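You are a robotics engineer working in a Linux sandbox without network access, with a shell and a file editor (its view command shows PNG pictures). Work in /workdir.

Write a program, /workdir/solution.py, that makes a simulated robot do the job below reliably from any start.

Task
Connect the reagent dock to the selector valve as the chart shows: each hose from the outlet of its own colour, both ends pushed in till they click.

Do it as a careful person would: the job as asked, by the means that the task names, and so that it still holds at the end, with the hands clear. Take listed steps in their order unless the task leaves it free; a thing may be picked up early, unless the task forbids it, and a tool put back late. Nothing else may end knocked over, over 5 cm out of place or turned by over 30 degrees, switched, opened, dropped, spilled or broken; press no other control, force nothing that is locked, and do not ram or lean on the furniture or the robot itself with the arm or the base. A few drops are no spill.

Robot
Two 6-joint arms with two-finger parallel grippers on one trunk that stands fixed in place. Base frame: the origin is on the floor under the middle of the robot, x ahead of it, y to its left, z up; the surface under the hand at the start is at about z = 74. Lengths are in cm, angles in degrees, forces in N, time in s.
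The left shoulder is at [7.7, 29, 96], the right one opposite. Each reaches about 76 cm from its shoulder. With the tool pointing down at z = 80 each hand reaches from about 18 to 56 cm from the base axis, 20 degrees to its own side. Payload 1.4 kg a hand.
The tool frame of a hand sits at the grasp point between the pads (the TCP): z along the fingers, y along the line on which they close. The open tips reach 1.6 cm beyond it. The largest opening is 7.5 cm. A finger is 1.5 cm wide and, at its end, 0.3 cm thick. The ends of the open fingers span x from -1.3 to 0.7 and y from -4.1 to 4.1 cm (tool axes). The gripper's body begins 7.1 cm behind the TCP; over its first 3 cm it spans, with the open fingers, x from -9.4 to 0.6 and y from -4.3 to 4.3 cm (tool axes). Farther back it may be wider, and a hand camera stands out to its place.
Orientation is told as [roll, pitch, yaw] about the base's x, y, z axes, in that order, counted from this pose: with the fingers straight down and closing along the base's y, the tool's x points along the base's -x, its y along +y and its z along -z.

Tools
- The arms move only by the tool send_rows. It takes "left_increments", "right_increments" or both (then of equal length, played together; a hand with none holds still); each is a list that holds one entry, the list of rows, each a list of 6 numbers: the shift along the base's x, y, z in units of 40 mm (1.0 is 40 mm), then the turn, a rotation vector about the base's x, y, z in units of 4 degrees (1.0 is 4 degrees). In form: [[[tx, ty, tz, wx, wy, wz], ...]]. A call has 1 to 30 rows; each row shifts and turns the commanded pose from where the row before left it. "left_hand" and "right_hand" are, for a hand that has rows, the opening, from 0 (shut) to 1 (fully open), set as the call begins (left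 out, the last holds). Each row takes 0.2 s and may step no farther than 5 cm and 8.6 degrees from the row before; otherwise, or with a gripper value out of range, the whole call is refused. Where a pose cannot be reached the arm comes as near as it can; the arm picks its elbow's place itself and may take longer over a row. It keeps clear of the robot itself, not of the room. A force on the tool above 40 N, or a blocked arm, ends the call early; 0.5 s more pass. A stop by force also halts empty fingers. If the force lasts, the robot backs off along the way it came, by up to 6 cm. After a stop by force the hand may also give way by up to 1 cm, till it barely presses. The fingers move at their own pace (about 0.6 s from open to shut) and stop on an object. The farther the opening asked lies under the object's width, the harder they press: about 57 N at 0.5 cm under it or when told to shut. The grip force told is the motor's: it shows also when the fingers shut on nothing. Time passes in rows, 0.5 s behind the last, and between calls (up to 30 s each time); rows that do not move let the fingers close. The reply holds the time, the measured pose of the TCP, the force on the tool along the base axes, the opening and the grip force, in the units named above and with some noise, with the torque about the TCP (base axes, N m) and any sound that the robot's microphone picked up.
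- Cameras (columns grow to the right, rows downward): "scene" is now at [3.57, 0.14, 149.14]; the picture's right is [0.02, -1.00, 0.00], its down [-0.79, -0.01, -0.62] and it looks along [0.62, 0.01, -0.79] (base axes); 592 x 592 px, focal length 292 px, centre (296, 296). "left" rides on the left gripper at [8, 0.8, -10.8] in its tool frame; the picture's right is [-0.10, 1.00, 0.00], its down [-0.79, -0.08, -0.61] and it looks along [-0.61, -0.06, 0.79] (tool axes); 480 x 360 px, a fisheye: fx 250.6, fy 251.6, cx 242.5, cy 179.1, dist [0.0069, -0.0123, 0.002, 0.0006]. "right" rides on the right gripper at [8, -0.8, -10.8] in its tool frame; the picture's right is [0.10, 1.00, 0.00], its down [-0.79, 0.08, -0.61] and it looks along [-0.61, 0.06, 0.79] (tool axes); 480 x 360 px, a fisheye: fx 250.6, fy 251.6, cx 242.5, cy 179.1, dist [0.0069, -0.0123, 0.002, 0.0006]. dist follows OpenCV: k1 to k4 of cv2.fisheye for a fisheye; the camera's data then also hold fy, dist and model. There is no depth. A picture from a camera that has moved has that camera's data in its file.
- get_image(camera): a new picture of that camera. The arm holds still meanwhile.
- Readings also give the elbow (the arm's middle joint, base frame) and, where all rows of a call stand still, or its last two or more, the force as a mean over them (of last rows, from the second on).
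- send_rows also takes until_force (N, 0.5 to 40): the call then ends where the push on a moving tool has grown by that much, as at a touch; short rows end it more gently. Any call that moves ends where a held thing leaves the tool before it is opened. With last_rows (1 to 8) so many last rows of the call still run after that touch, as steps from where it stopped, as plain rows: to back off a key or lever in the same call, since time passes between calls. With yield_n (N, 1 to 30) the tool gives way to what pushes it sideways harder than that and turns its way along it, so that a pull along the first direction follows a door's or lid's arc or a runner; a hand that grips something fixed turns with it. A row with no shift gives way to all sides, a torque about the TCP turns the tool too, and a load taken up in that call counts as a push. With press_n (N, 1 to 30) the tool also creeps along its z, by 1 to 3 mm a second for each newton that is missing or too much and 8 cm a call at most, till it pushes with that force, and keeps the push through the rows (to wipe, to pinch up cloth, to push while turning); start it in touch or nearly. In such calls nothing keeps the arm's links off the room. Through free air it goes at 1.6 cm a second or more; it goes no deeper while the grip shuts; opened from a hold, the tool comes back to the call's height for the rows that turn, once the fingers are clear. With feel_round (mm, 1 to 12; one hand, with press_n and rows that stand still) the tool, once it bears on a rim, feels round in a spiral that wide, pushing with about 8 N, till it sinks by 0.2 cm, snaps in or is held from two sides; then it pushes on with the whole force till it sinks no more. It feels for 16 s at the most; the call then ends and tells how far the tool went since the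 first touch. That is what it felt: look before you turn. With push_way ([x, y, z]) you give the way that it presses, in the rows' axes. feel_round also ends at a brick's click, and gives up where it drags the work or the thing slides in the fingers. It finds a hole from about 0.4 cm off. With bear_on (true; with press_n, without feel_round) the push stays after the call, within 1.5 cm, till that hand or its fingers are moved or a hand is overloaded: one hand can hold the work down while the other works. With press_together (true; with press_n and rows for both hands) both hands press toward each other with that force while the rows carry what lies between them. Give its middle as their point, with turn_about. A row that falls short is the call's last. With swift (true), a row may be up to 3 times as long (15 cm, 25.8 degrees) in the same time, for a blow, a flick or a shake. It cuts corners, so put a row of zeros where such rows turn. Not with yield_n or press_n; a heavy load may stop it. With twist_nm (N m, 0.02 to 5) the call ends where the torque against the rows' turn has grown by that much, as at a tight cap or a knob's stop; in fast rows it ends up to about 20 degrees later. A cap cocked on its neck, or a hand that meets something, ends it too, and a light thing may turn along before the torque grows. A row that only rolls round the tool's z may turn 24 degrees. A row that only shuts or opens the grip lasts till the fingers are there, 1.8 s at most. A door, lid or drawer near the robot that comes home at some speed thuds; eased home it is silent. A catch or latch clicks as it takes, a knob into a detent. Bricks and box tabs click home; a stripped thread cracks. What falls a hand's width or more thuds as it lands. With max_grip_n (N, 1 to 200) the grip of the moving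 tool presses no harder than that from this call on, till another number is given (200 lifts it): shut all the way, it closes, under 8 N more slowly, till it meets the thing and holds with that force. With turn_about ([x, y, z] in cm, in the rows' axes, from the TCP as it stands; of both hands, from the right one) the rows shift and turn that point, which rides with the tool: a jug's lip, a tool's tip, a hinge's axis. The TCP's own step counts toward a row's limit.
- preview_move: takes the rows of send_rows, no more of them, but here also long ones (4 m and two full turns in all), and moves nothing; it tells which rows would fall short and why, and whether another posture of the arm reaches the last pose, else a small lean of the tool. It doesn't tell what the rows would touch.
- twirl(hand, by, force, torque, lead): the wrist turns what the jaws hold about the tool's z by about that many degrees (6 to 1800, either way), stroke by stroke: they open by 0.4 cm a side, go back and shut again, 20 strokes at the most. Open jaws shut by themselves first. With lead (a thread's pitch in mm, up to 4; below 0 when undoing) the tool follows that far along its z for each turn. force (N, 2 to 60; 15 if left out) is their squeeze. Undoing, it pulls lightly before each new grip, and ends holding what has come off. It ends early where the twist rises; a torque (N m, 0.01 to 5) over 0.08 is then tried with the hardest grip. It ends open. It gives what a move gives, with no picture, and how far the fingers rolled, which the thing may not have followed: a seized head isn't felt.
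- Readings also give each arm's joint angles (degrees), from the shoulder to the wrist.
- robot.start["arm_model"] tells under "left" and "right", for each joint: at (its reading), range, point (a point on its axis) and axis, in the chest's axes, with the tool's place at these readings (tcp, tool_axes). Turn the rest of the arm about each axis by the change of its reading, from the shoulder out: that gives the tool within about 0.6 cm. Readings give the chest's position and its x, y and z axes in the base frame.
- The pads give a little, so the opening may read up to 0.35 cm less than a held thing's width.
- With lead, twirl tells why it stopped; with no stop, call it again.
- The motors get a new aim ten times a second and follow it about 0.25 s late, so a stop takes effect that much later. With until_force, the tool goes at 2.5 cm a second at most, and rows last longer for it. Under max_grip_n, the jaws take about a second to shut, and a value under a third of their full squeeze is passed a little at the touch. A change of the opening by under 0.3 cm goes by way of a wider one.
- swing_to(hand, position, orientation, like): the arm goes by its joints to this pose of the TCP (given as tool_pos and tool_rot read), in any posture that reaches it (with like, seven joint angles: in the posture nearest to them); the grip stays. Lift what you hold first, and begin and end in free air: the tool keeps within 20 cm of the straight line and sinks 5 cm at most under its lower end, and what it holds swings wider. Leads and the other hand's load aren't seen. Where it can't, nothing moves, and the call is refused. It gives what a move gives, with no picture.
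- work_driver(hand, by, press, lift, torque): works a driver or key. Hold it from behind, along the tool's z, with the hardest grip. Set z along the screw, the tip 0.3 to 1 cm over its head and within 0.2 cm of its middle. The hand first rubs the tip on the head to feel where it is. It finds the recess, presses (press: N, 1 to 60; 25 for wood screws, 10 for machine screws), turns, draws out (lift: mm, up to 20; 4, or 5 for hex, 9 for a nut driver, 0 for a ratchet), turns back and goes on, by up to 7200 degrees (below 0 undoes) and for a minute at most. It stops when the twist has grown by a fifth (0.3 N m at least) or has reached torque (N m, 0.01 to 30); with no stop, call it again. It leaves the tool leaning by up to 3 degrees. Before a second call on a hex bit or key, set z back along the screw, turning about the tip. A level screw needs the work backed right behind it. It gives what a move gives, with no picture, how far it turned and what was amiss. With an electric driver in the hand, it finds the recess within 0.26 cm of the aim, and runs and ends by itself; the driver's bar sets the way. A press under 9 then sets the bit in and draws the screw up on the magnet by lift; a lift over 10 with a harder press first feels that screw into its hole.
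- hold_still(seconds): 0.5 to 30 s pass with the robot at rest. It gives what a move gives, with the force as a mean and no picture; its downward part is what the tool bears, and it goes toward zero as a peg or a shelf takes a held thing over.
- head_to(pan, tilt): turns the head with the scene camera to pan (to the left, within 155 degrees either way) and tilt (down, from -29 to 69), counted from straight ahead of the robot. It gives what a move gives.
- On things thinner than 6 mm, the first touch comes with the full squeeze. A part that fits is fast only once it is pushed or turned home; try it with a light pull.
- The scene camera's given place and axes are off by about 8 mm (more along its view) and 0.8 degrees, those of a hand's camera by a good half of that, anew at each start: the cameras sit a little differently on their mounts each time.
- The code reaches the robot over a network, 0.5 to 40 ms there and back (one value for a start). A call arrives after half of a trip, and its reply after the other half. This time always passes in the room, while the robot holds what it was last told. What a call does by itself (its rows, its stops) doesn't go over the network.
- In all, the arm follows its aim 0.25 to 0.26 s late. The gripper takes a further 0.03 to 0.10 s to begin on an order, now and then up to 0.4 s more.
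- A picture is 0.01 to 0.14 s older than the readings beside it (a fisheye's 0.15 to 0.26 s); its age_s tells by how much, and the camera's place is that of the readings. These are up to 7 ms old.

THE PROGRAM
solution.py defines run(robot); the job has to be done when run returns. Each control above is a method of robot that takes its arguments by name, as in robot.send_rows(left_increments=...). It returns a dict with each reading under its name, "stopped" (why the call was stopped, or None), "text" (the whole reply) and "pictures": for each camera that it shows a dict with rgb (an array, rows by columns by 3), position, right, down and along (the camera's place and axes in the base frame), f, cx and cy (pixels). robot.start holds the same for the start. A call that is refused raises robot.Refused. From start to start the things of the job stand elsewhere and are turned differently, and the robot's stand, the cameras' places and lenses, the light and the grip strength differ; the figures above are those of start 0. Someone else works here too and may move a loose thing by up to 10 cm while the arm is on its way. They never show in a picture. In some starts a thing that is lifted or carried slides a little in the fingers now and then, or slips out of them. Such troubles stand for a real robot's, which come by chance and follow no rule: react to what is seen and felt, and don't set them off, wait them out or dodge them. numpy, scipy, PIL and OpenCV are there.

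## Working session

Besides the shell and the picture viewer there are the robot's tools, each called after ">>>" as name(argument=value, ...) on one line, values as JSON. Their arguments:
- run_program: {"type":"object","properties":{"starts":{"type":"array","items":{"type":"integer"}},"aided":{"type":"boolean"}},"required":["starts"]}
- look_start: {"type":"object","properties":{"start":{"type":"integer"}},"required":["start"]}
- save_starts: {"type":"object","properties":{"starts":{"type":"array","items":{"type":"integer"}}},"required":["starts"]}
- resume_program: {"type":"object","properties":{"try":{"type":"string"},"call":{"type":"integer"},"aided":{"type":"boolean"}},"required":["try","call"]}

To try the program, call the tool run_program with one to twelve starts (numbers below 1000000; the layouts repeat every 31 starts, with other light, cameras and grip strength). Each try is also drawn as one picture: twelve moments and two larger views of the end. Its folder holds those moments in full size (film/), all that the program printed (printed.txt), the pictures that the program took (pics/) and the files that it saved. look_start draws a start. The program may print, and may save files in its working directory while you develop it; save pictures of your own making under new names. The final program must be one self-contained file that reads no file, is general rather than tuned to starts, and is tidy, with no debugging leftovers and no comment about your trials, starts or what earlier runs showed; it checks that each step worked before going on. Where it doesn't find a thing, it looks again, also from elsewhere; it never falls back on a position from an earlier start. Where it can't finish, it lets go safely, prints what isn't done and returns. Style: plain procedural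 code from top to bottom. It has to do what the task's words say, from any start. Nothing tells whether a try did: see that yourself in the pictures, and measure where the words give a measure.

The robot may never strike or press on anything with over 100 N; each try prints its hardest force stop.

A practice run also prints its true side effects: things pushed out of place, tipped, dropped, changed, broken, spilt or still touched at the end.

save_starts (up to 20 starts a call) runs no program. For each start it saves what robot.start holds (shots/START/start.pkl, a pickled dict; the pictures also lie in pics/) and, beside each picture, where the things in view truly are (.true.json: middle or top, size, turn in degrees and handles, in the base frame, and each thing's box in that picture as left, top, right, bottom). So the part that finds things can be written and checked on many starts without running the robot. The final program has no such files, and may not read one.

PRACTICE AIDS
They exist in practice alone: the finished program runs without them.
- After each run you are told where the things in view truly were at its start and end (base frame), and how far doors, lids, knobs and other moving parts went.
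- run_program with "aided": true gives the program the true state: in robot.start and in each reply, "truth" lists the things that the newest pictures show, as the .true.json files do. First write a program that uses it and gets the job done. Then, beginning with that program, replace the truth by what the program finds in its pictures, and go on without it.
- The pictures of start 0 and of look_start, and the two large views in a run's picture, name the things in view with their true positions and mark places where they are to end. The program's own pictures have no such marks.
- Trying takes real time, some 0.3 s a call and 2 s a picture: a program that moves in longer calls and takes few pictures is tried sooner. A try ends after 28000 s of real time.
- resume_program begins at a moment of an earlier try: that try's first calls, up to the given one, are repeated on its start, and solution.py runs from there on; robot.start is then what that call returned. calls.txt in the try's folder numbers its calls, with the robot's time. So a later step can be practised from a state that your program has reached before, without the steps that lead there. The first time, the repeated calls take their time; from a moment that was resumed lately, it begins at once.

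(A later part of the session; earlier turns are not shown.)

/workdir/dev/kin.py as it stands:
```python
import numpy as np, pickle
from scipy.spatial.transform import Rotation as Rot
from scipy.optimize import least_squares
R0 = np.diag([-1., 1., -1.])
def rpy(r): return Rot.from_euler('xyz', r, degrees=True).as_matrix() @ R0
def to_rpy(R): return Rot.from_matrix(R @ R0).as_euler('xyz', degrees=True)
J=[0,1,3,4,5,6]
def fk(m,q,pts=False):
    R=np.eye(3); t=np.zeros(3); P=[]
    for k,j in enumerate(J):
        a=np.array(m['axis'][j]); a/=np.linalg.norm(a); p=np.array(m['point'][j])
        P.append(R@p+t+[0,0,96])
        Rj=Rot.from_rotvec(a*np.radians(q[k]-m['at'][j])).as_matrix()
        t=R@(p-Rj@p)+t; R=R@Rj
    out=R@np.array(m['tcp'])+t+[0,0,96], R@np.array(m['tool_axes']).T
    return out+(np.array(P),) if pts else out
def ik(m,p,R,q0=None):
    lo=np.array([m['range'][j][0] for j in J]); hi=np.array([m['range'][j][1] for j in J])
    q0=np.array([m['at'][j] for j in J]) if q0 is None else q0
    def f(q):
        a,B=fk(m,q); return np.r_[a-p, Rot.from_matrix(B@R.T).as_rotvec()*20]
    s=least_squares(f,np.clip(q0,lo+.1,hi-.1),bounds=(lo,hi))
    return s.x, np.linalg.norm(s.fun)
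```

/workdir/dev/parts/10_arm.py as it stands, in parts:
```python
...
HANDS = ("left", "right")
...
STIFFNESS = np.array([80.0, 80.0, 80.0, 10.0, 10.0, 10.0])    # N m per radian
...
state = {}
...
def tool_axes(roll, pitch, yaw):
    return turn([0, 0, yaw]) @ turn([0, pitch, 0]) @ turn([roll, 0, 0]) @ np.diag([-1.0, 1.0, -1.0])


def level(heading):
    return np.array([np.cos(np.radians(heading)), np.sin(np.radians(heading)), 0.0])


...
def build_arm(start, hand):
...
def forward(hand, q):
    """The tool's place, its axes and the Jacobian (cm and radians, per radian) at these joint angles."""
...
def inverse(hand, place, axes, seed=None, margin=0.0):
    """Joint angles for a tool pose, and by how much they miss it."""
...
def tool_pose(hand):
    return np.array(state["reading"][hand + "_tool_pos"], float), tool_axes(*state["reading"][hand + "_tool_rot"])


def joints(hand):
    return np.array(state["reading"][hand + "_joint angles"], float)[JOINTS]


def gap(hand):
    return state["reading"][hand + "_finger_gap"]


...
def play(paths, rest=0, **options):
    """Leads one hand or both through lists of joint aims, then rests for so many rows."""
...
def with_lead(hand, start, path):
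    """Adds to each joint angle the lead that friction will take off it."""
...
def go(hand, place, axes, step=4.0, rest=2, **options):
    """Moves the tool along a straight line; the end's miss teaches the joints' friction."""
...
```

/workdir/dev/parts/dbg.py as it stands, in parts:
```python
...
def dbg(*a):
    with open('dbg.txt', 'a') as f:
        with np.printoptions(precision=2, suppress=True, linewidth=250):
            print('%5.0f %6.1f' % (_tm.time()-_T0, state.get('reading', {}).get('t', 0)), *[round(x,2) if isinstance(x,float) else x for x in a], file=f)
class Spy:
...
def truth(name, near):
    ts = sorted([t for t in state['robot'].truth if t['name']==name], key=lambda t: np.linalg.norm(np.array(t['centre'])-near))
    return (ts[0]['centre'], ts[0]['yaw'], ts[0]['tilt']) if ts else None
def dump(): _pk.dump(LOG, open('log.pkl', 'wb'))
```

View /workdir/v/a.png

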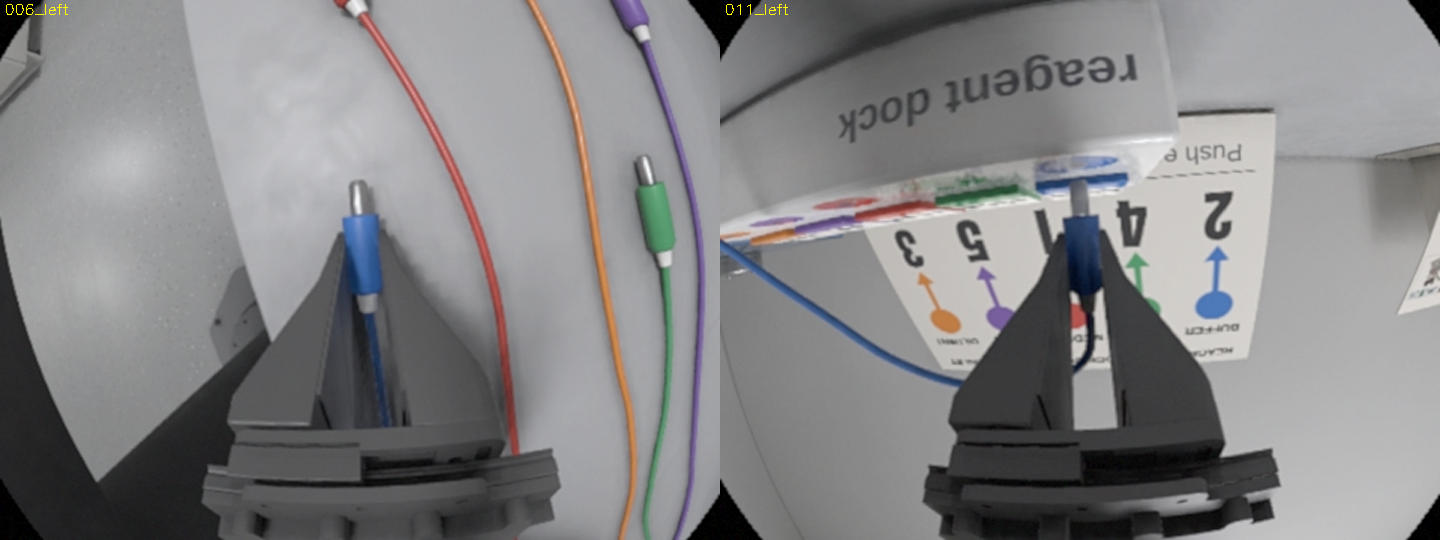

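```bash
cd /workdir; ls; ls dev dev/parts runs; cat dev/parts/10_arm.py; cat dev/parts/dbg.py
```

```text
dev
pics
runs
shots
solution.py
start0
v
dev:
base0.py
cam.py
kin.py
mont.py
parts
t1.py
t2.py
t3.py
t4.py

dev/parts:
10_arm.py
dbg.py

runs:
002_start1
004_start0
005_start0
006_start0
007_start0
008_start0
009_start0
009_start10
009_start3
009_start5
010_start0
010_start3
010_start5
011_start0
import cv2
import numpy as np
from scipy.ndimage import map_coordinates
from scipy.optimize import least_squares, linear_sum_assignment
from scipy.spatial.transform import Rotation

# Lengths are in cm, angles in degrees, forces in N.
UP = np.array([0.0, 0.0, 1.0])
HANDS = ("left", "right")
SIDE = {"left": 1.0, "right": -1.0}
JOINTS = [0, 1, 3, 4, 5, 6]                                   # the joints that move
STIFFNESS = np.array([80.0, 80.0, 80.0, 10.0, 10.0, 10.0])    # N m per radian
DEAD_BAND = np.array([0.45, 1.4, 0.9, 2.2, 1.3, 0.9])         # how far friction makes a joint trail

state = {}


class Trouble(Exception):
    """A step did not work and has to be tried anew."""


# ---------------------------------------------------------------- geometry

def unit(v):
    v = np.asarray(v, float)
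    return v / (np.linalg.norm(v, axis=-1, keepdims=True) + 1e-12)


def turn(vector):
    return cv2.Rodrigues(np.radians(np.asarray(vector, float)))[0]


def turn_vector(matrix):
    return Rotation.from_matrix(matrix).as_rotvec(degrees=True)


def tool_axes(roll, pitch, yaw):
    return turn([0, 0, yaw]) @ turn([0, pitch, 0]) @ turn([roll, 0, 0]) @ np.diag([-1.0, 1.0, -1.0])


def level(heading):
    return np.array([np.cos(np.radians(heading)), np.sin(np.radians(heading)), 0.0])


def heading_of(v):
    return float(np.degrees(np.arctan2(v[1], v[0])))


def wrap(angle):
    return (angle + 180.0) % 360.0 - 180.0


# ---------------------------------------------------------------- the arms

def build_arm(start, hand):
    model = start["arm_model"][hand]
    chest = np.array(start["chest position"], float)
    u, _, vt = np.linalg.svd(np.array(model["tool_axes"], float).T)
    arm = {key: np.array(model[key], float)[JOINTS] for key in ("at", "range", "point", "axis")}
    arm.update(point=arm["point"] + chest, axis=unit(arm["axis"]), tcp=np.array(model["tcp"]) + chest,
               axes=u @ vt, aim=arm["at"].copy(), band=np.array([DEAD_BAND, DEAD_BAND]))
    return arm


def forward(hand, q):
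    """The tool's place, its axes and the Jacobian (cm and radians, per radian) at these joint angles."""
    arm = state[hand]
    axes, shift, points, pivots = np.eye(3), np.zeros(3), [], []
    for point, axis, angle in zip(arm["point"], arm["axis"], q - arm["at"]):
        points.append(axes @ point + shift)
        pivots.append(axes @ axis)
        step = turn(axis * angle)
        shift, axes = axes @ (point - step @ point) + shift, axes @ step
    place = axes @ arm["tcp"] + shift
    pivots = np.array(pivots)
    return place, axes @ arm["axes"], np.vstack([np.cross(pivots, place - np.array(points)).T, pivots.T])


def inverse(hand, place, axes, seed=None, margin=0.0):
    """Joint angles for a tool pose, and by how much they miss it."""
    arm = state[hand]
    low, high = arm["range"][:, 0] + margin, arm["range"][:, 1] - margin
    q = np.clip(arm["at"] if seed is None else seed, low, high)
    weight = np.array([1, 1, 1, 20, 20, 20.0])
    for _ in range(40):
        now, now_axes, jacobian = forward(hand, q)
        error = np.r_[place - now, np.radians(turn_vector(axes @ now_axes.T))] * weight
        if np.linalg.norm(error) < 1e-3:
            break
        jacobian = jacobian * weight[:, None]
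        step = np.degrees(np.linalg.solve(jacobian.T @ jacobian + 0.5 * np.eye(6), jacobian.T @ error))
        moved = np.clip(q + step * min(1.0, 25.0 / np.abs(step).max()), low, high)
        if np.abs(moved - q).max() < 1e-3:
            break
        q = moved
    return q, float(np.linalg.norm(error))


def tool_pose(hand):
    return np.array(state["reading"][hand + "_tool_pos"], float), tool_axes(*state["reading"][hand + "_tool_rot"])


def joints(hand):
    return np.array(state["reading"][hand + "_joint angles"], float)[JOINTS]


def gap(hand):
    return state["reading"][hand + "_finger_gap"]


def take_reply(reply):
    state["reading"] = reply
    if "click" in reply["text"].lower():
        state["clicks"] += 1
    return reply


def rows_through(hand, aims):
    """Rows that lead the commanded pose through these joint angles."""
    rows = []
    place, axes, _ = forward(hand, state[hand]["aim"])
    for q in aims:
        next_place, next_axes, _ = forward(hand, q)
        shift, spin = next_place - place, turn_vector(next_axes @ axes.T)
        count = int(np.ceil(max(np.linalg.norm(shift) / 4.9, np.linalg.norm(spin) / 8.5, 1e-6)))
        rows += [[float(v) for v in np.r_[shift, spin] / 4.0 / count]] * count
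        place, axes = next_place, next_axes
    return rows


def play(paths, rest=0, **options):
    """Leads one hand or both through lists of joint aims, then rests for so many rows."""
    rows = {hand: rows_through(hand, aims) for hand, aims in paths.items()}
    count = max(len(r) for r in rows.values()) + rest
    for first in range(0, count, 30):
        chunk = {hand + "_increments": [(r + [[0.0] * 6] * (count - len(r)))[first:first + 30]]
                 for hand, r in rows.items()}
        reply = take_reply(state["robot"].send_rows(**chunk, **options))
        if reply["stopped"]:
            for hand in paths:
                state[hand]["aim"] = joints(hand)
            raise Trouble("the arm was stopped: " + reply["stopped"])
    for hand, aims in paths.items():
        if len(aims):
            state[hand]["aim"] = np.array(aims[-1])


def line_to(hand, place, axes, seed, step=4.0):
    """Joint angles along a straight line from the pose at the seed angles."""
    start, start_axes, _ = forward(hand, seed)
    spin = turn_vector(axes @ start_axes.T)
    count = int(np.ceil(max(np.linalg.norm(place - start) / step, np.linalg.norm(spin) / 8.0, 1e-6)))
    path = []
    for part in np.arange(1, count + 1) / count:
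        seed, _ = inverse(hand, start + part * (place - start), turn(spin * part) @ start_axes, seed, 1.0)
        path.append(seed)
    return path


def with_lead(hand, start, path):
    """Adds to each joint angle the lead that friction will take off it."""
    arm = state[hand]
    aims = []
    for before, q in zip([start] + path[:-1], path):
        way = np.clip((q - before) / 0.12, -1.0, 1.0)
        aim = q + way * np.where(way > 0, arm["band"][0], arm["band"][1])
        aims.append(np.clip(aim, arm["range"][:, 0] + 0.3, arm["range"][:, 1] - 0.3))
    return aims


def go(hand, place, axes, step=4.0, rest=2, **options):
    """Moves the tool along a straight line; the end's miss teaches the joints' friction."""
    arm = state[hand]
    start, _ = inverse(hand, *tool_pose(hand), joints(hand))
    path = line_to(hand, place, axes, start, step)
    play({hand: with_lead(hand, start, path)}, rest, **options)
    if rest >= 2:
        now, _ = inverse(hand, *tool_pose(hand), joints(hand))
        last = path[-1] - ([start] + path)[-2]
        for j in np.nonzero(np.abs(last) > 0.12)[0]:
            way = 0 if last[j] > 0 else 1
            short = (path[-1][j] - now[j]) * np.sign(last[j])
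            arm["band"][way, j] = np.clip(arm["band"][way, j] + 0.7 * short, 0.2 * DEAD_BAND[j], 2.0 * DEAD_BAND[j])

import pickle as _pk, time as _tm
LOG = []
_T0 = _tm.time()
def dbg(*a):
    with open('dbg.txt', 'a') as f:
        with np.printoptions(precision=2, suppress=True, linewidth=250):
            print('%5.0f %6.1f' % (_tm.time()-_T0, state.get('reading', {}).get('t', 0)), *[round(x,2) if isinstance(x,float) else x for x in a], file=f)
class Spy:
    def __init__(s, robot): s.r = robot; s.start = robot.start; s.Refused = robot.Refused; LOG.append(('start', {}, robot.start)); s.truth = robot.start.get('truth', [])
    def __getattr__(s, name):
        def call(**kw):
            r = getattr(s.r, name)(**kw)
            LOG.append((name, kw, r)); s.truth = r.get('truth', [])
            return r
        return call
def truth(name, near):
    ts = sorted([t for t in state['robot'].truth if t['name']==name], key=lambda t: np.linalg.norm(np.array(t['centre'])-near))
    return (ts[0]['centre'], ts[0]['yaw'], ts[0]['tilt']) if ts else None
def dump(): _pk.dump(LOG, open('log.pkl', 'wb'))
```

```bash
cd /workdir; diff <(cat dev/parts/10_arm.py dev/parts/dbg.py) solution.py; cat runs/011_start0/calls.txt; cat dev/cam.py dev/t3.py
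```

```text
203a204,230
> def push_aim(hand, q, force, at):
>     place, axes, jac = forward(hand, q)
>     wrench = np.r_[force, np.cross(axes @ at, force)]
>     return np.degrees(jac.T @ wrench / 100 / STIFFNESS)
> def run(robot):
>     robot = Spy(robot)
>     state.update(robot=robot, reading=robot.start, clicks=0)
>     for h in HANDS: state[h] = build_arm(robot.start, h)
>     h='left'
>     a=27
>     R = tool_axes(0,a,78-180)
>     G = np.array([0.1,0,0.9])
>     c = np.array([29.2,22.5,74.7]) - 1.5*level(78)
>     p = c - R@G
>     go(h, p+[0,0,5], R, left_hand=0.45)
>     go(h, p+[0,0,2], R)
>     go(h, p-[0,0,0.3], R, step=1)
>     dbg(tool_pose(h)[0]-p)
>     play({h:[]}, 4, left_hand=0)
>     robot.get_image(camera='left')
>     go(h, p+[0,0,10], R, rest=0)
>     R = tool_axes(0,a-90,2)
>     p = np.array([53.2, 29.6, 85.5])
>     go(h, p+[-5,0,4], R)
>     go(h, p, R, rest=3)
>     robot.get_image(camera='left'); dbg(tool_pose(h)[0], truth('blue coupling', p))
>     dump()
1 3.8 s send_rows
2 4.9 s send_rows
3 6.4 s send_rows
4 7.9 s send_rows
5 7.9 s get_image
6 9.1 s send_rows
7 13.4 s send_rows
8 14.9 s send_rows
9 14.9 s get_image
import numpy as np
def cam_axes(c): return np.array([c['right'], c['down'], c['along']], float)
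def unproject(c, uv):
    uv = np.atleast_2d(np.asarray(uv, float))
    x = (uv[:,0]-c['cx'])/c['f']; y = (uv[:,1]-c['cy'])/c.get('fy', c['f'])
    if c.get('model') != 'fisheye':
        d = np.stack([x, y, np.ones_like(x)], 1); return d/np.linalg.norm(d, axis=1, keepdims=True)
    rd = np.maximum(np.hypot(x, y), 1e-9); th = rd.copy(); k = c['dist']
    for _ in range(6):
        t2 = th*th; th = rd/(1+t2*(k[0]+t2*(k[1]+t2*(k[2]+t2*k[3]))))
    return np.stack([np.sin(th)*x/rd, np.sin(th)*y/rd, np.cos(th)], 1)
def projc(c, P):
    P = np.atleast_2d(P)
    if c.get('model') != 'fisheye':
        return np.stack([c['cx']+c['f']*P[:,0]/P[:,2], c['cy']+c['f']*P[:,1]/P[:,2]], 1)
    r = np.maximum(np.hypot(P[:,0], P[:,1]), 1e-9); th = np.arctan2(r, P[:,2]); t2 = th*th; k = c['dist']
    s = th*(1+t2*(k[0]+t2*(k[1]+t2*(k[2]+t2*k[3]))))/r
    return np.stack([c['cx']+c['f']*s*P[:,0], c['cy']+c['fy']*s*P[:,1]], 1)
def project(c, P): return projc(c, (np.atleast_2d(P)-c['position']) @ cam_axes(c).T)
def on_plane(c, uv, z):
    d = unproject(c, uv) @ cam_axes(c); o = np.asarray(c['position'])
    return o + d*((z-o[2])/d[:,2])[:,None]
import sys; sys.path.insert(0,'dev')
from kin import *
from cam import *
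import cv2
from scipy.ndimage import map_coordinates
np.set_printoptions(precision=2,suppress=True,linewidth=200)
TOP=80.2
DEV={'dock':(5.3,1.6),'valve':(4.3,1.3)}
def feat(rgb,kind):
    a=rgb.astype(np.float32)
    if kind=='valve': return a[...,0]/np.percentile(a[...,0],95)
    a=a/np.median(a.reshape(-1,3),0)
    return (a.max(2)-a.min(2))/(a.mean(2)+.1)
def rect(c,img,x0,x1,y0,y1,z,res):
    X,Y=np.meshgrid(np.arange(x0,x1,res),np.arange(y0,y1,res),indexing='ij')
    uv=project(c,np.stack([X.ravel(),Y.ravel(),np.full(X.size,z)],1)).reshape(*X.shape,2).astype(np.float32)
    return cv2.remap(img,uv[...,0],uv[...,1],cv2.INTER_LINEAR,borderValue=np.nan)
def coarse(c,kind,ctr,yaw):
    pitch,rad=DEV[kind]; F=feat(c['rgb'],kind); F=cv2.GaussianBlur(F,(0,0),1)
    ang=np.linspace(0,2*np.pi,10,endpoint=False); u=np.stack([np.cos(ang),np.sin(ang),0*ang],1)
    best=(-9,)
    A=cam_axes(c)
    for dyaw in range(-6,7,2):
      for dz in (-1,0,1):
        row=np.array([-np.sin(np.radians(yaw+dyaw)),np.cos(np.radians(yaw+dyaw)),0])
        C=ctr+np.arange(-2,3)[:,None]*pitch*row+[0,0,dz]
        uvi=project(c,(C[:,None]+u*rad*.7).reshape(-1,3)); uvo=project(c,(C[:,None]+u*rad*1.35).reshape(-1,3))
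        D=np.mgrid[-30:31:2,-40:41:2].reshape(2,-1).T
        def s(uv):
            q=uv[None]+D[:,None]; return map_coordinates(F,[q[...,1],q[...,0]],order=1,cval=np.nan).reshape(len(D),5,10)
        sc=np.nan_to_num(np.minimum(s(uvi)-s(uvo),.4)).mean((1,2)); i=sc.argmax()
        if sc[i]>best[0]: best=(sc[i],C,D[i])
    return best
def fit(c,kind,ctr,yaw,free_rad=False,dbg=None):
    pitch,rad=DEV[kind]
    sc,C,D=coarse(c,kind,ctr,yaw)
    F=feat(c['rgb'],kind)
    row=np.array([-np.sin(np.radians(yaw)),np.cos(np.radians(yaw)),0])
    C0=ctr+np.arange(-2,3)[:,None]*pitch*row
    A=cam_axes(c); o=np.array(c['position'])
    def pr(x,P): return projc(c,(P-o-x[:3])@Rot.from_rotvec(x[3:6],degrees=True).as_matrix()@A.T)
    tgt=project(c,C)+D
    x=least_squares(lambda x:np.r_[(pr(x,C0)-tgt).ravel(),x[:3]/1,x[3:6]/3],np.zeros(6)).x
    x=np.r_[x,0,0]
    ang=np.linspace(0,2*np.pi,40,endpoint=False); u=np.stack([np.cos(ang),np.sin(ang),0*ang],1)
    CC=np.repeat(C0,40,0); U=np.tile(u,(5,1)); Tn=np.cross([0,0,1],U)
    for w in (7,4,2.5,2):
        uv=pr(x,CC+U*(rad+x[7])); t=pr(x,CC+U*(rad+x[7])+Tn*.01)-uv; n=np.stack([t[:,1],-t[:,0]],1); n/=np.linalg.norm(n,axis=1,keepdims=True)
        n*=np.sign(((uv-pr(x,CC))*n).sum(1))[:,None]
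        s=np.arange(-w-1,w+1.01,.25); q=uv[:,None]+n[:,None]*s[None,:,None]
        v=map_coordinates(F,[q[...,1],q[...,0]],order=1,cval=np.nan)
        g=v[:,:-8]-v[:,8:]; ok=np.isfinite(g).all(1); g=np.nan_to_num(g); k=g.argmax(1); gm=g.max(1)
        wt=np.maximum(g-.6*gm[:,None],0)*(abs(np.arange(g.shape[1])-k[:,None])<8); off=(wt*s[4:-4]).sum(1)/(wt.sum(1)+1e-9)
        ok&=(gm>.08)&(k>0)&(k<g.shape[1]-1); e=uv+n*off[:,None]
        def res(x): return np.r_[(((pr(x,CC+U*(rad+x[7]))-e)*n).sum(1)+x[6])[ok]/.5,x[:3]/1.5,x[3:6]/5,x[6]/.5,x[7]/(1 if free_rad else 1e-4)]
        sol=least_squares(res,x,loss='cauchy'); x=sol.x
    if dbg is not None:
        a=cv2.resize(c['rgb'][...,::-1],None,fx=2,fy=2)
        for p,k in zip(e,ok): 
            if k: cv2.circle(a,tuple(int(v) for v in p*2+.5),1,(0,255,255),-1)
        dbg.append(a)
    return x,ok.sum(),np.median(abs(sol.fun[:-8]))*.5
if __name__=='__main__':
  for s in map(int,sys.argv[1:]):
    L=pickle.load(open(f'runs/009_start{s}/log.pkl','rb'))
    T={t['name']:t for _,r in L for t in r.get('truth',[])}
    print('start',s,T['selector valve']['centre'],T['selector valve']['yaw'])
    dbg=[]
    for tag,r in L:
        if 'left_tool_pos' in r: last=r
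        if tag in('left','right'):
            kind='dock' if tag=='left' else 'valve'; t=T['reagent dock' if tag=='left' else 'selector valve']
            yaw=t['yaw']+90; ctr=np.array(t['centre'])+(-3.95 if tag=='left' else -11.2)*np.array([np.cos(np.radians(yaw)),np.sin(np.radians(yaw)),0]); ctr[2]=TOP
            c=r['pictures'][tag]; x,n,e=fit(c,kind,ctr,yaw,last[tag+'_tool_rot'][1]>-30,dbg)
            p=np.array(last[tag+'_tool_pos']); o=c['position']; dp=Rot.from_rotvec(x[3:6],degrees=True).apply(p-o)+o+x[:3]-p
            print(tag,p,last[tag+'_tool_rot'],'dtcp',dp,'drot',x[3:6],x[6:],n,round(e,2))
```

```bash
cd /workdir; ls runs/011_start0 runs/011_start0/pics; cat runs/011_start0/dbg.txt; cat dev/mont.py; G=0.7 python3 dev/mont.py v/a.png 2 2 runs/011_start0/pics/*left*.png
```

```text
runs/011_start0:
calls.txt
dbg.txt
film
film.png
log.pkl
pics
printed.txt
solution.py

runs/011_start0/pics:
000_left.json
000_left.png
000_right.json
000_right.png
000_scene.json
000_scene.png
006_left.json
006_left.png
011_left.json
011_left.png
    3    6.4 [-0.29  0.22  0.01]
   23   14.9 [53.1  29.45 85.37] ([54.4, 29.4, 83.3], 160.0, 2)
import sys,glob,cv2,numpy as np,os
# mont.py out cols scale files...
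out,cols,sc=sys.argv[1],int(sys.argv[2]),float(sys.argv[3])
ims=[]
for f in sys.argv[4:]:
    a=cv2.imread(f)
    if a.shape[0]==592: a=a[110:470,56:536]
    elif a.shape[:2]!=(360,480): a=cv2.resize(a,(480,360))
    g=float(os.environ.get('G','1'))
    a=(255*(a/255.)**g).astype(np.uint8)
    a=cv2.resize(a,None,fx=sc,fy=sc,interpolation=cv2.INTER_CUBIC)
    cv2.putText(a,os.path.basename(f)[:-4],(4,14),0,.5,(0,255,255),1)
    ims.append(a)
while len(ims)%cols: ims.append(np.zeros_like(ims[0]))
cv2.imwrite(out,np.vstack([np.hstack(ims[i:i+cols]) for i in range(0,len(ims),cols)]))
```

View /workdir/v/a.png

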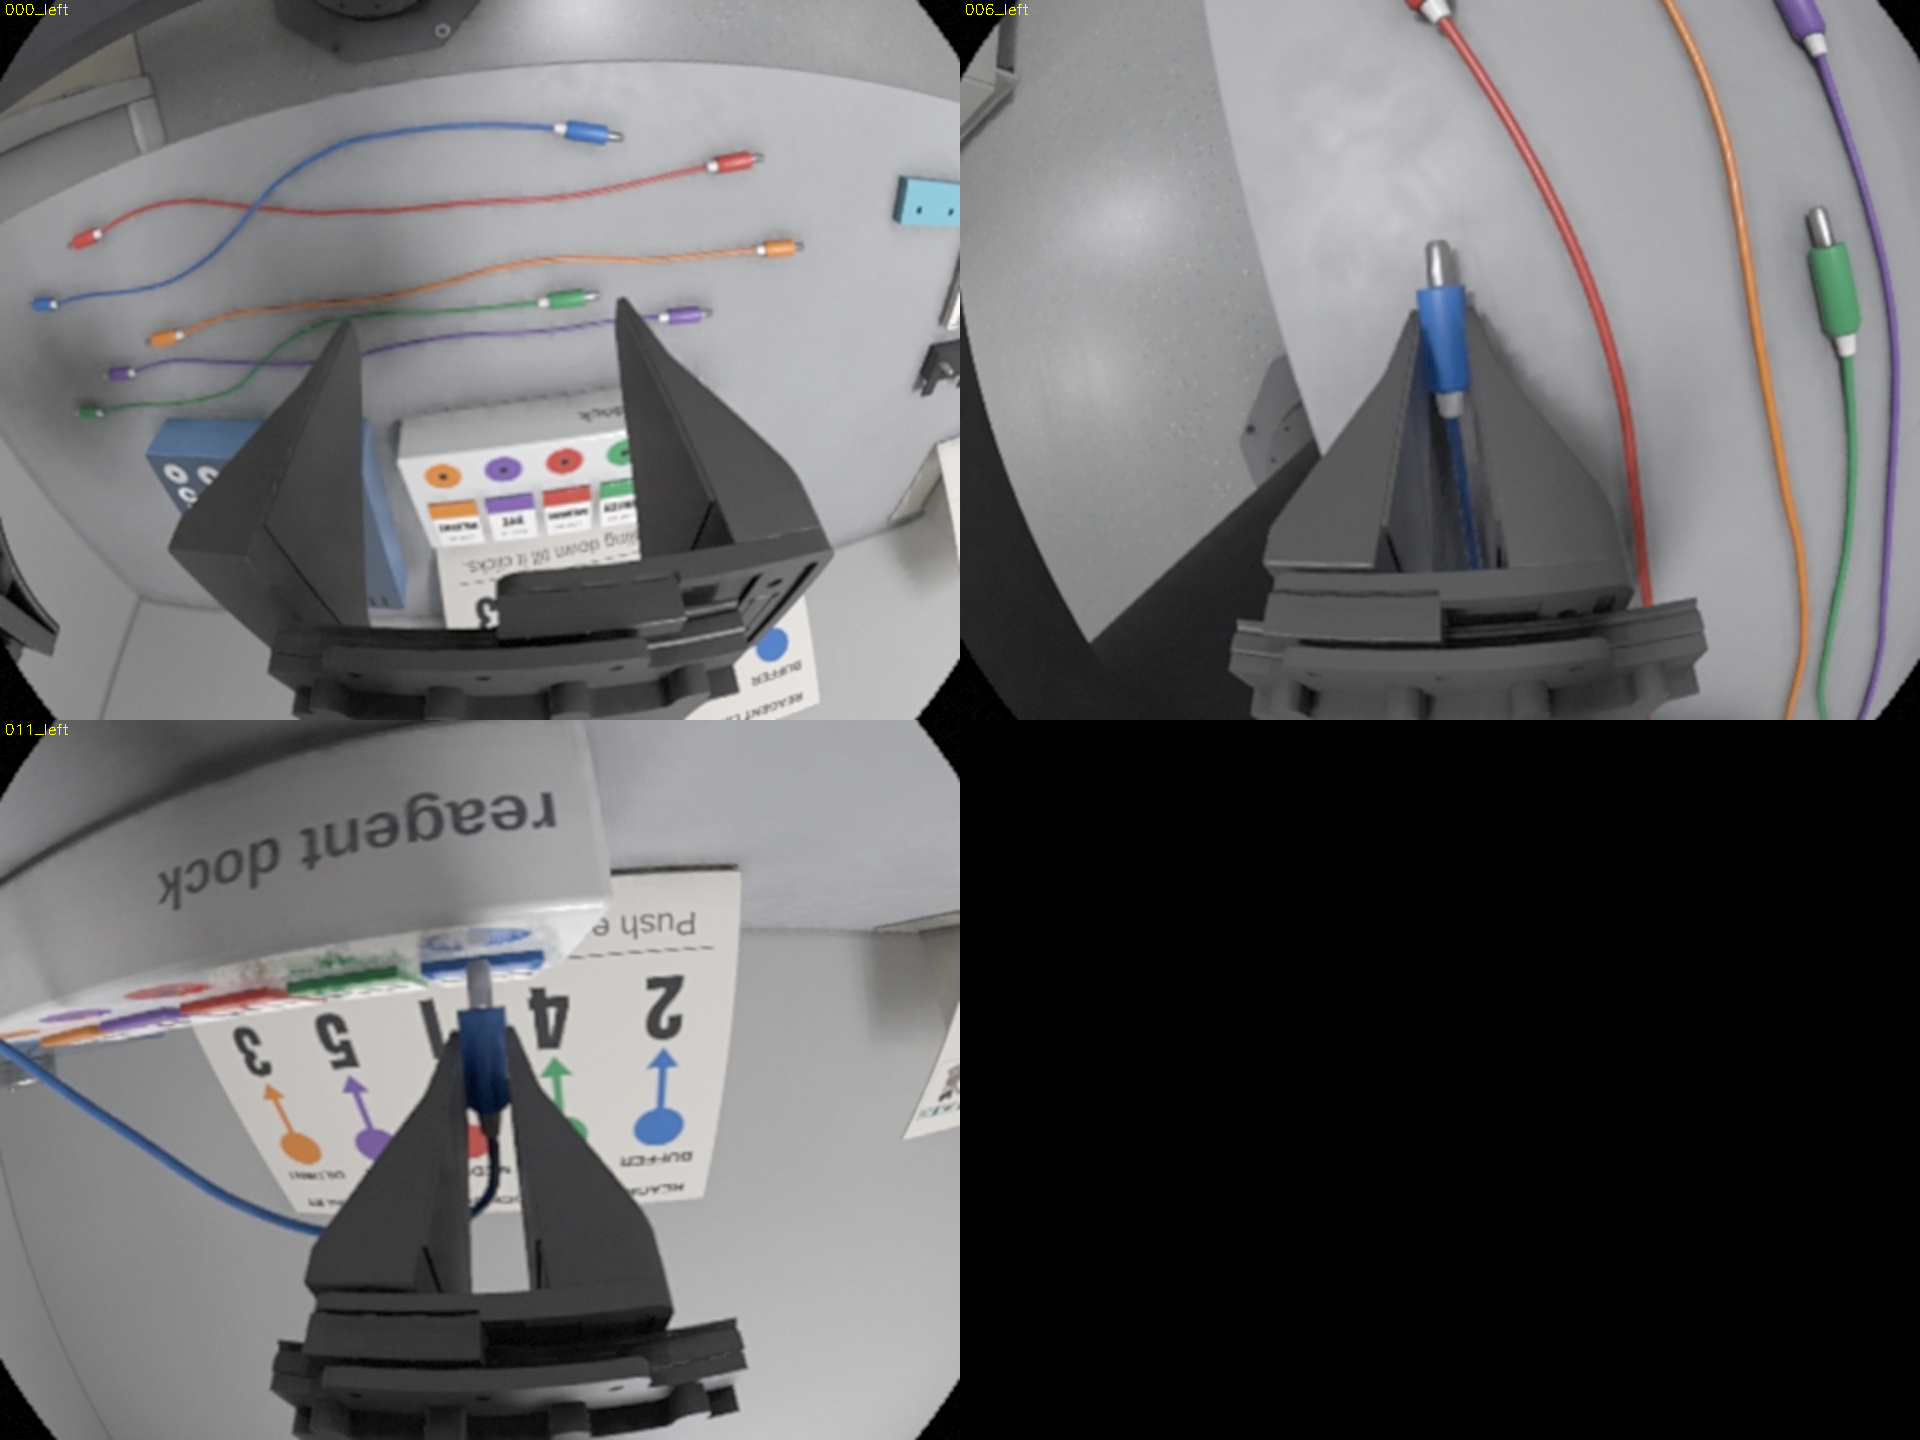

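View /workdir/start0/pics/000_scene.png

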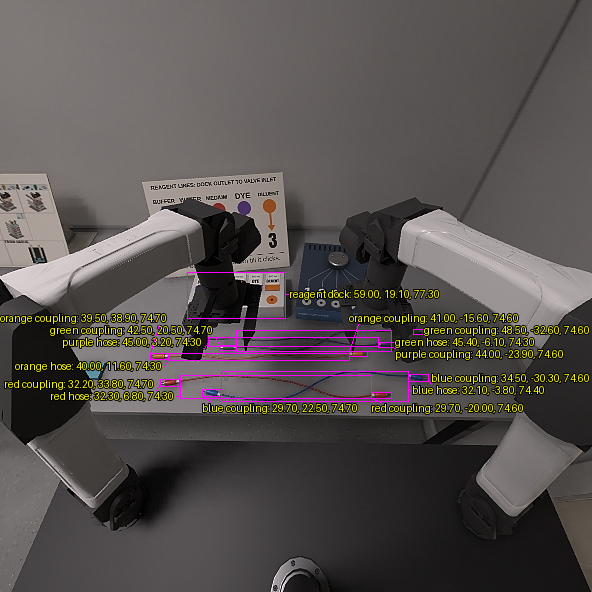

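```bash
cd /workdir; python3 - <<'E'
import pickle
L=pickle.load(open('runs/011_start0/log.pkl','rb'))
for n,kw,r in L:
    print(n, [ (t['centre'],t['yaw'],t['tilt']) for t in r.get('truth',[]) if t['name']=='blue coupling'])
print(L[-2][2]['text'])
print(L[-1][2]['truth'])
E
```

```text
start [([29.7, 22.5, 74.7], -12.0, 90), ([34.5, -30.3, 74.6], -11.0, 90)]
send_rows [([29.7, 22.5, 74.7], -12.0, 90), ([34.5, -30.3, 74.6], -11.0, 90)]
send_rows [([29.7, 22.5, 74.7], -12.0, 90), ([34.5, -30.3, 74.6], -11.0, 90)]
send_rows [([29.7, 22.5, 74.7], -12.0, 90), ([34.5, -30.3, 74.6], -11.0, 90)]
send_rows [([29.9, 22.5, 74.6], -12.0, 90), ([34.5, -30.3, 74.6], -11.0, 90)]
get_image [([29.9, 22.5, 74.6], -12.0, 90), ([34.5, -30.3, 74.6], -11.0, 90)]
send_rows [([29.9, 22.3, 84.6], -10.0, 89), ([34.6, -29.8, 74.6], -2.0, 90)]
send_rows [([50.0, 29.5, 87.5], 160.0, 2), ([37.0, -12.8, 74.7], 162.0, 90)]
send_rows [([54.4, 29.4, 83.3], 160.0, 2), ([36.6, -12.7, 74.6], 163.0, 90)]
get_image [([54.4, 29.4, 83.3], 160.0, 2), ([36.6, -12.7, 74.6], 163.0, 90)]
t: 14.9
left_tool_pos: [53.1, 29.45, 85.37]
left_tool_rot: [0.4, -62.7, 1.5]
left_force: [-7.2, -0.9, 3.4]
left_mean force: [-7.3, -1.05, 2.94]
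left_torque: [0.19, 0.18, 0.07]
left_finger_gap: 1.18
left_finger_force: 57.3
left_joint angles: [1.7, 23.1, 0.0, 132.9, -38.7, 93.3, 1.5]
left_elbow: [18.35, 29.4, 120.45]
right_tool_pos: [30.57, -12.93, 98.23]
right_tool_rot: [0.8, -0.2, 0.9]
right_force: [-0.5, 0.2, -0.2]
right_mean force: [0.04, -0.37, -0.09]
right_torque: [0.0, -0.04, 0.02]
right_finger_gap: 7.52
right_finger_force: 0.1
right_joint angles: [30.3, 13.6, 0.0, 88.8, 77.1, 89.4, 29.3]
right_elbow: [12.94, -25.92, 121.85]
left joints allow a turn about the tool's z of: [120.0, -110.0]
chest position: [0.01, 0.01, 96.0]
chest axes: [[1.0, 0.0, 0.0], [0.0, 1.0, 0.0], [0.0, 0.0, 1.0]]
head pan, tilt: [1.0, 51.9]
[{'name': 'blue hose', 'centre': [47.6, 10.6, 80.4], 'corners': [[54.5, 29.4, 85.5], [37.3, -10.5, 74.6], [37.3, -10.5, 74.6], [54.9, 29.3, 87.4]], 'top_z': 88.9}, {'name': 'blue coupling', 'centre': [54.4, 29.4, 83.3], 'size': [1.4, 1.4, 4.9], 'yaw': 160.0, 'tilt': 2, 'foot_top_z': [80.8, 85.8]}, {'name': 'blue coupling', 'centre': [36.6, -12.7, 74.6], 'size': [1.4, 1.4, 4.9], 'yaw': 163.0, 'tilt': 90, 'foot_top_z': [73.7, 75.6]}, {'name': 'green hose', 'centre': [45.4, -6.1, 74.3], 'corners': [[42.6, 18.3, 74.7], [42.6, 18.3, 74.7], [48.7, -30.4, 74.6], [48.7, -30.4, 74.6]], 'top_z': 74.7}, {'name': 'green coupling', 'centre': [42.5, 20.5, 74.7], 'size': [1.4, 1.4, 4.9], 'yaw': 2.0, 'tilt': 90, 'foot_top_z': [73.7, 75.6]}, {'name': 'green coupling', 'centre': [48.5, -32.6, 74.6], 'size': [1.4, 1.4, 4.9], 'yaw': -5.0, 'tilt': 90, 'foot_top_z': [73.7, 75.6]}, {'name': 'red hose', 'centre': [32.3, 6.8, 74.3], 'corners': [[32.5, 31.6, 74.7], [29.7, -17.8, 74.6], [29.7, -17.8, 74.6], [32.5, 31.6, 74.7]], 'top_z': 74.7}, {'name': 'red coupling', 'centre': [32.2, 33.8, 74.7], 'size': [1.4, 1.4, 4.9], 'yaw':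 11.0, 'tilt': 89, 'foot_top_z': [73.7, 75.6]}, {'name': 'red coupling', 'centre': [29.7, -20.0, 74.6], 'size': [1.4, 1.4, 4.9], 'yaw': 1.0, 'tilt': 90, 'foot_top_z': [73.7, 75.6]}, {'name': 'purple hose', 'centre': [45.0, 3.2, 74.3], 'corners': [[45.1, 28.2, 74.7], [45.1, 28.2, 74.7], [44.1, -21.7, 74.6], [44.1, -21.7, 74.6]], 'top_z': 74.7}, {'name': 'purple coupling', 'centre': [45.2, 30.5, 74.7], 'size': [1.4, 1.4, 4.9], 'yaw': 0.0, 'tilt': 90, 'foot_top_z': [73.7, 75.6]}, {'name': 'purple coupling', 'centre': [44.0, -23.9, 74.6], 'size': [1.4, 1.4, 4.9], 'yaw': -2.0, 'tilt': 90, 'foot_top_z': [73.7, 75.6]}, {'name': 'orange hose', 'centre': [40.0, 11.6, 74.3], 'corners': [[39.6, 36.6, 74.7], [39.6, 36.6, 74.7], [40.9, -13.4, 74.6], [40.9, -13.4, 74.6]], 'top_z': 74.7}, {'name': 'orange coupling', 'centre': [39.5, 38.9, 74.7], 'size': [1.4, 1.4, 4.9], 'yaw': 3.0, 'tilt': 89, 'foot_top_z': [73.7, 75.6]}, {'name': 'orange coupling', 'centre': [41.0, -15.6, 74.6], 'size': [1.4, 1.4, 4.9], 'yaw': 2.0, 'tilt': 90, 'foot_top_z': [73.7, 75.6]}, {'name': 'reagent dock', 'centre': [59.0, 19.1, 77.3], 'size': [28.0, 13.5, 6.7], 'yaw': -88.0, 'tilt': 0, 'foot_top_z': [74.0, 80.7]}]
```

```bash
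cd /workdir; sed -i 's/DEAD_BAND = np.array(\[0.45, 1.4, 0.9, 2.2, 1.3, 0.9\]) /DEAD_BAND = np.array([0.3, 1.4, 1.0, 1.25, 0.85, 0.85])/' dev/parts/10_arm.py; cat dev/parts/10_arm.py dev/parts/dbg.py > solution.py; cat >> solution.py <<'E'

def push_aim(hand, q, force, at):
    place, axes, jac = forward(hand, q)
    wrench = np.r_[force, np.cross(axes @ at, force)]
    return np.degrees(jac.T @ wrench / 100 / STIFFNESS)
def run(robot):
    robot = Spy(robot)
    state.update(robot=robot, reading=robot.start, clicks=0)
    for h in HANDS: state[h] = build_arm(robot.start, h)
    h='left'
    a=27
    def show(tag):
        r=state['reading']; dbg(tag, tool_pose(h)[0], r[h+'_tool_rot'], r[h+'_force'], truth('blue coupling', tool_pose(h)[0]), gap(h), [l for l in r['text'].split('\n') if not l.startswith(('left','right','chest','head','t:'))])
    R = tool_axes(0,a,78-180)
    G = np.array([0.1,0,0.9])
    c = np.array([29.2,22.5,74.7]) - 1.5*level(78)
    p = c - R@G
    try:
        go(h, p+[0,0,5], R, left_hand=0.45)
        go(h, p+[0,0,2], R)
        go(h, p-[0,0,0.3], R, step=1)
        play({h:[]}, 4, left_hand=0)
        go(h, p+[0,0,10], R, rest=0)
        R = tool_axes(0,a-90,2)
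        p = np.array([53.2, 29.6, 85.5])
        go(h, p+[-5,0,4], R)
        go(h, p, R, rest=3)
        robot.get_image(camera='left'); show('hover')
        c=np.array(truth('blue coupling', p)[0])
        nose = R.T@(c-[0,0,2.45]-tool_pose(h)[0])
        dbg('nose', nose)
        p0 = tool_pose(h)[0] + (np.array([53.7,29.6,82.65])-c)
        go(h, p0+[0,0,0.3], R); show('near')
        q,_ = inverse(h, *tool_pose(h), joints(h))
        F=4.0
        for dx in np.arange(0,2.01,0.2):
            q1,_ = inverse(h, p0+[dx,0,0], R, q)
            play({h:[with_lead(h,q,[q1])[0]+push_aim(h,q1,[0,0,-F],nose)]},1); q=q1
            show('dx %.1f'%dx)
            if truth('blue coupling', p)[0][2]<82.3: break
        robot.get_image(camera='left')
        for F in (4,6,8,10,12,15,18,21,24,27):
            q1,_ = inverse(h, tool_pose(h)[0], R, q)
            play({h:[q1+push_aim(h,q1,[0,0,-F],nose)]},1)
            show('F %.1f'%F)
            if state['clicks']: break
        robot.get_image(camera='left')
        dbg(state['reading']['text'])
    except Trouble as e:
        dbg(e); show('x')
    dump()
E
```

```text
(no output)
```

>>> run_program(starts=[0], aided=true)

```text
start 0: the program ran to its end; ended at 30 s after 24 calls; force stops 0; side effects: line blue hose a is still touched; picture: runs/012_start0/film.png
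truly, at the start (base frame, cm): blue hose middle [32.1, -3.8, 74.4]; blue coupling middle [29.7, 22.5, 74.7], turned -12.0 degrees; blue coupling middle [34.5, -30.3, 74.6], turned -11.0 degrees; green hose middle [45.4, -6.1, 74.3]; green coupling middle [42.5, 20.5, 74.7], turned 2.0 degrees; green coupling middle [48.5, -32.6, 74.6], turned -5.0 degrees; red hose middle [32.3, 6.8, 74.3]; red coupling middle [32.2, 33.8, 74.7], turned 10.0 degrees; red coupling middle [29.7, -20.0, 74.6], turned 1.0 degrees; purple hose middle [45.0, 3.2, 74.3]; purple coupling middle [45.2, 30.5, 74.7], turned 0.0 degrees; purple coupling middle [44.0, -23.9, 74.6], turned -2.0 degrees; orange hose middle [40.0, 11.6, 74.3]; orange coupling middle [39.5, 38.9, 74.7], turned 2.0 degrees; orange coupling middle [41.0, -15.6, 74.6], turned 2.0 degrees; reagent dock middle [59.0, 19.1, 77.3], turned -88.0 degrees
truly, at the end (base frame, cm): blue hose middle [48.2, 10.4, 79.2]; blue coupling middle [54.6, 29.4, 81.8], turned 161.0 degrees; blue coupling middle [37.1, -13.0, 74.6], turned 163.0 degrees; green hose middle [45.4, -6.1, 74.3]; green coupling middle [42.5, 20.5, 74.7], turned 2.0 degrees; green coupling middle [48.5, -32.6, 74.6], turned -5.0 degrees; red hose middle [32.3, 6.8, 74.3]; red coupling middle [32.2, 33.8, 74.7], turned 11.0 degrees; red coupling middle [29.7, -20.0, 74.6], turned 1.0 degrees; purple hose middle [45.0, 3.2, 74.3]; purple coupling middle [45.2, 30.5, 74.7], turned 0.0 degrees; purple coupling middle [44.0, -23.9, 74.6], turned -2.0 degrees; orange hose middle [40.0, 11.6, 74.3]; orange coupling middle [39.6, 38.9, 74.7], turned 3.0 degrees; orange coupling middle [41.0, -15.6, 74.6], turned 2.0 degrees; reagent dock middle [59.0, 19.1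, 77.3], turned -88.0 degrees
```

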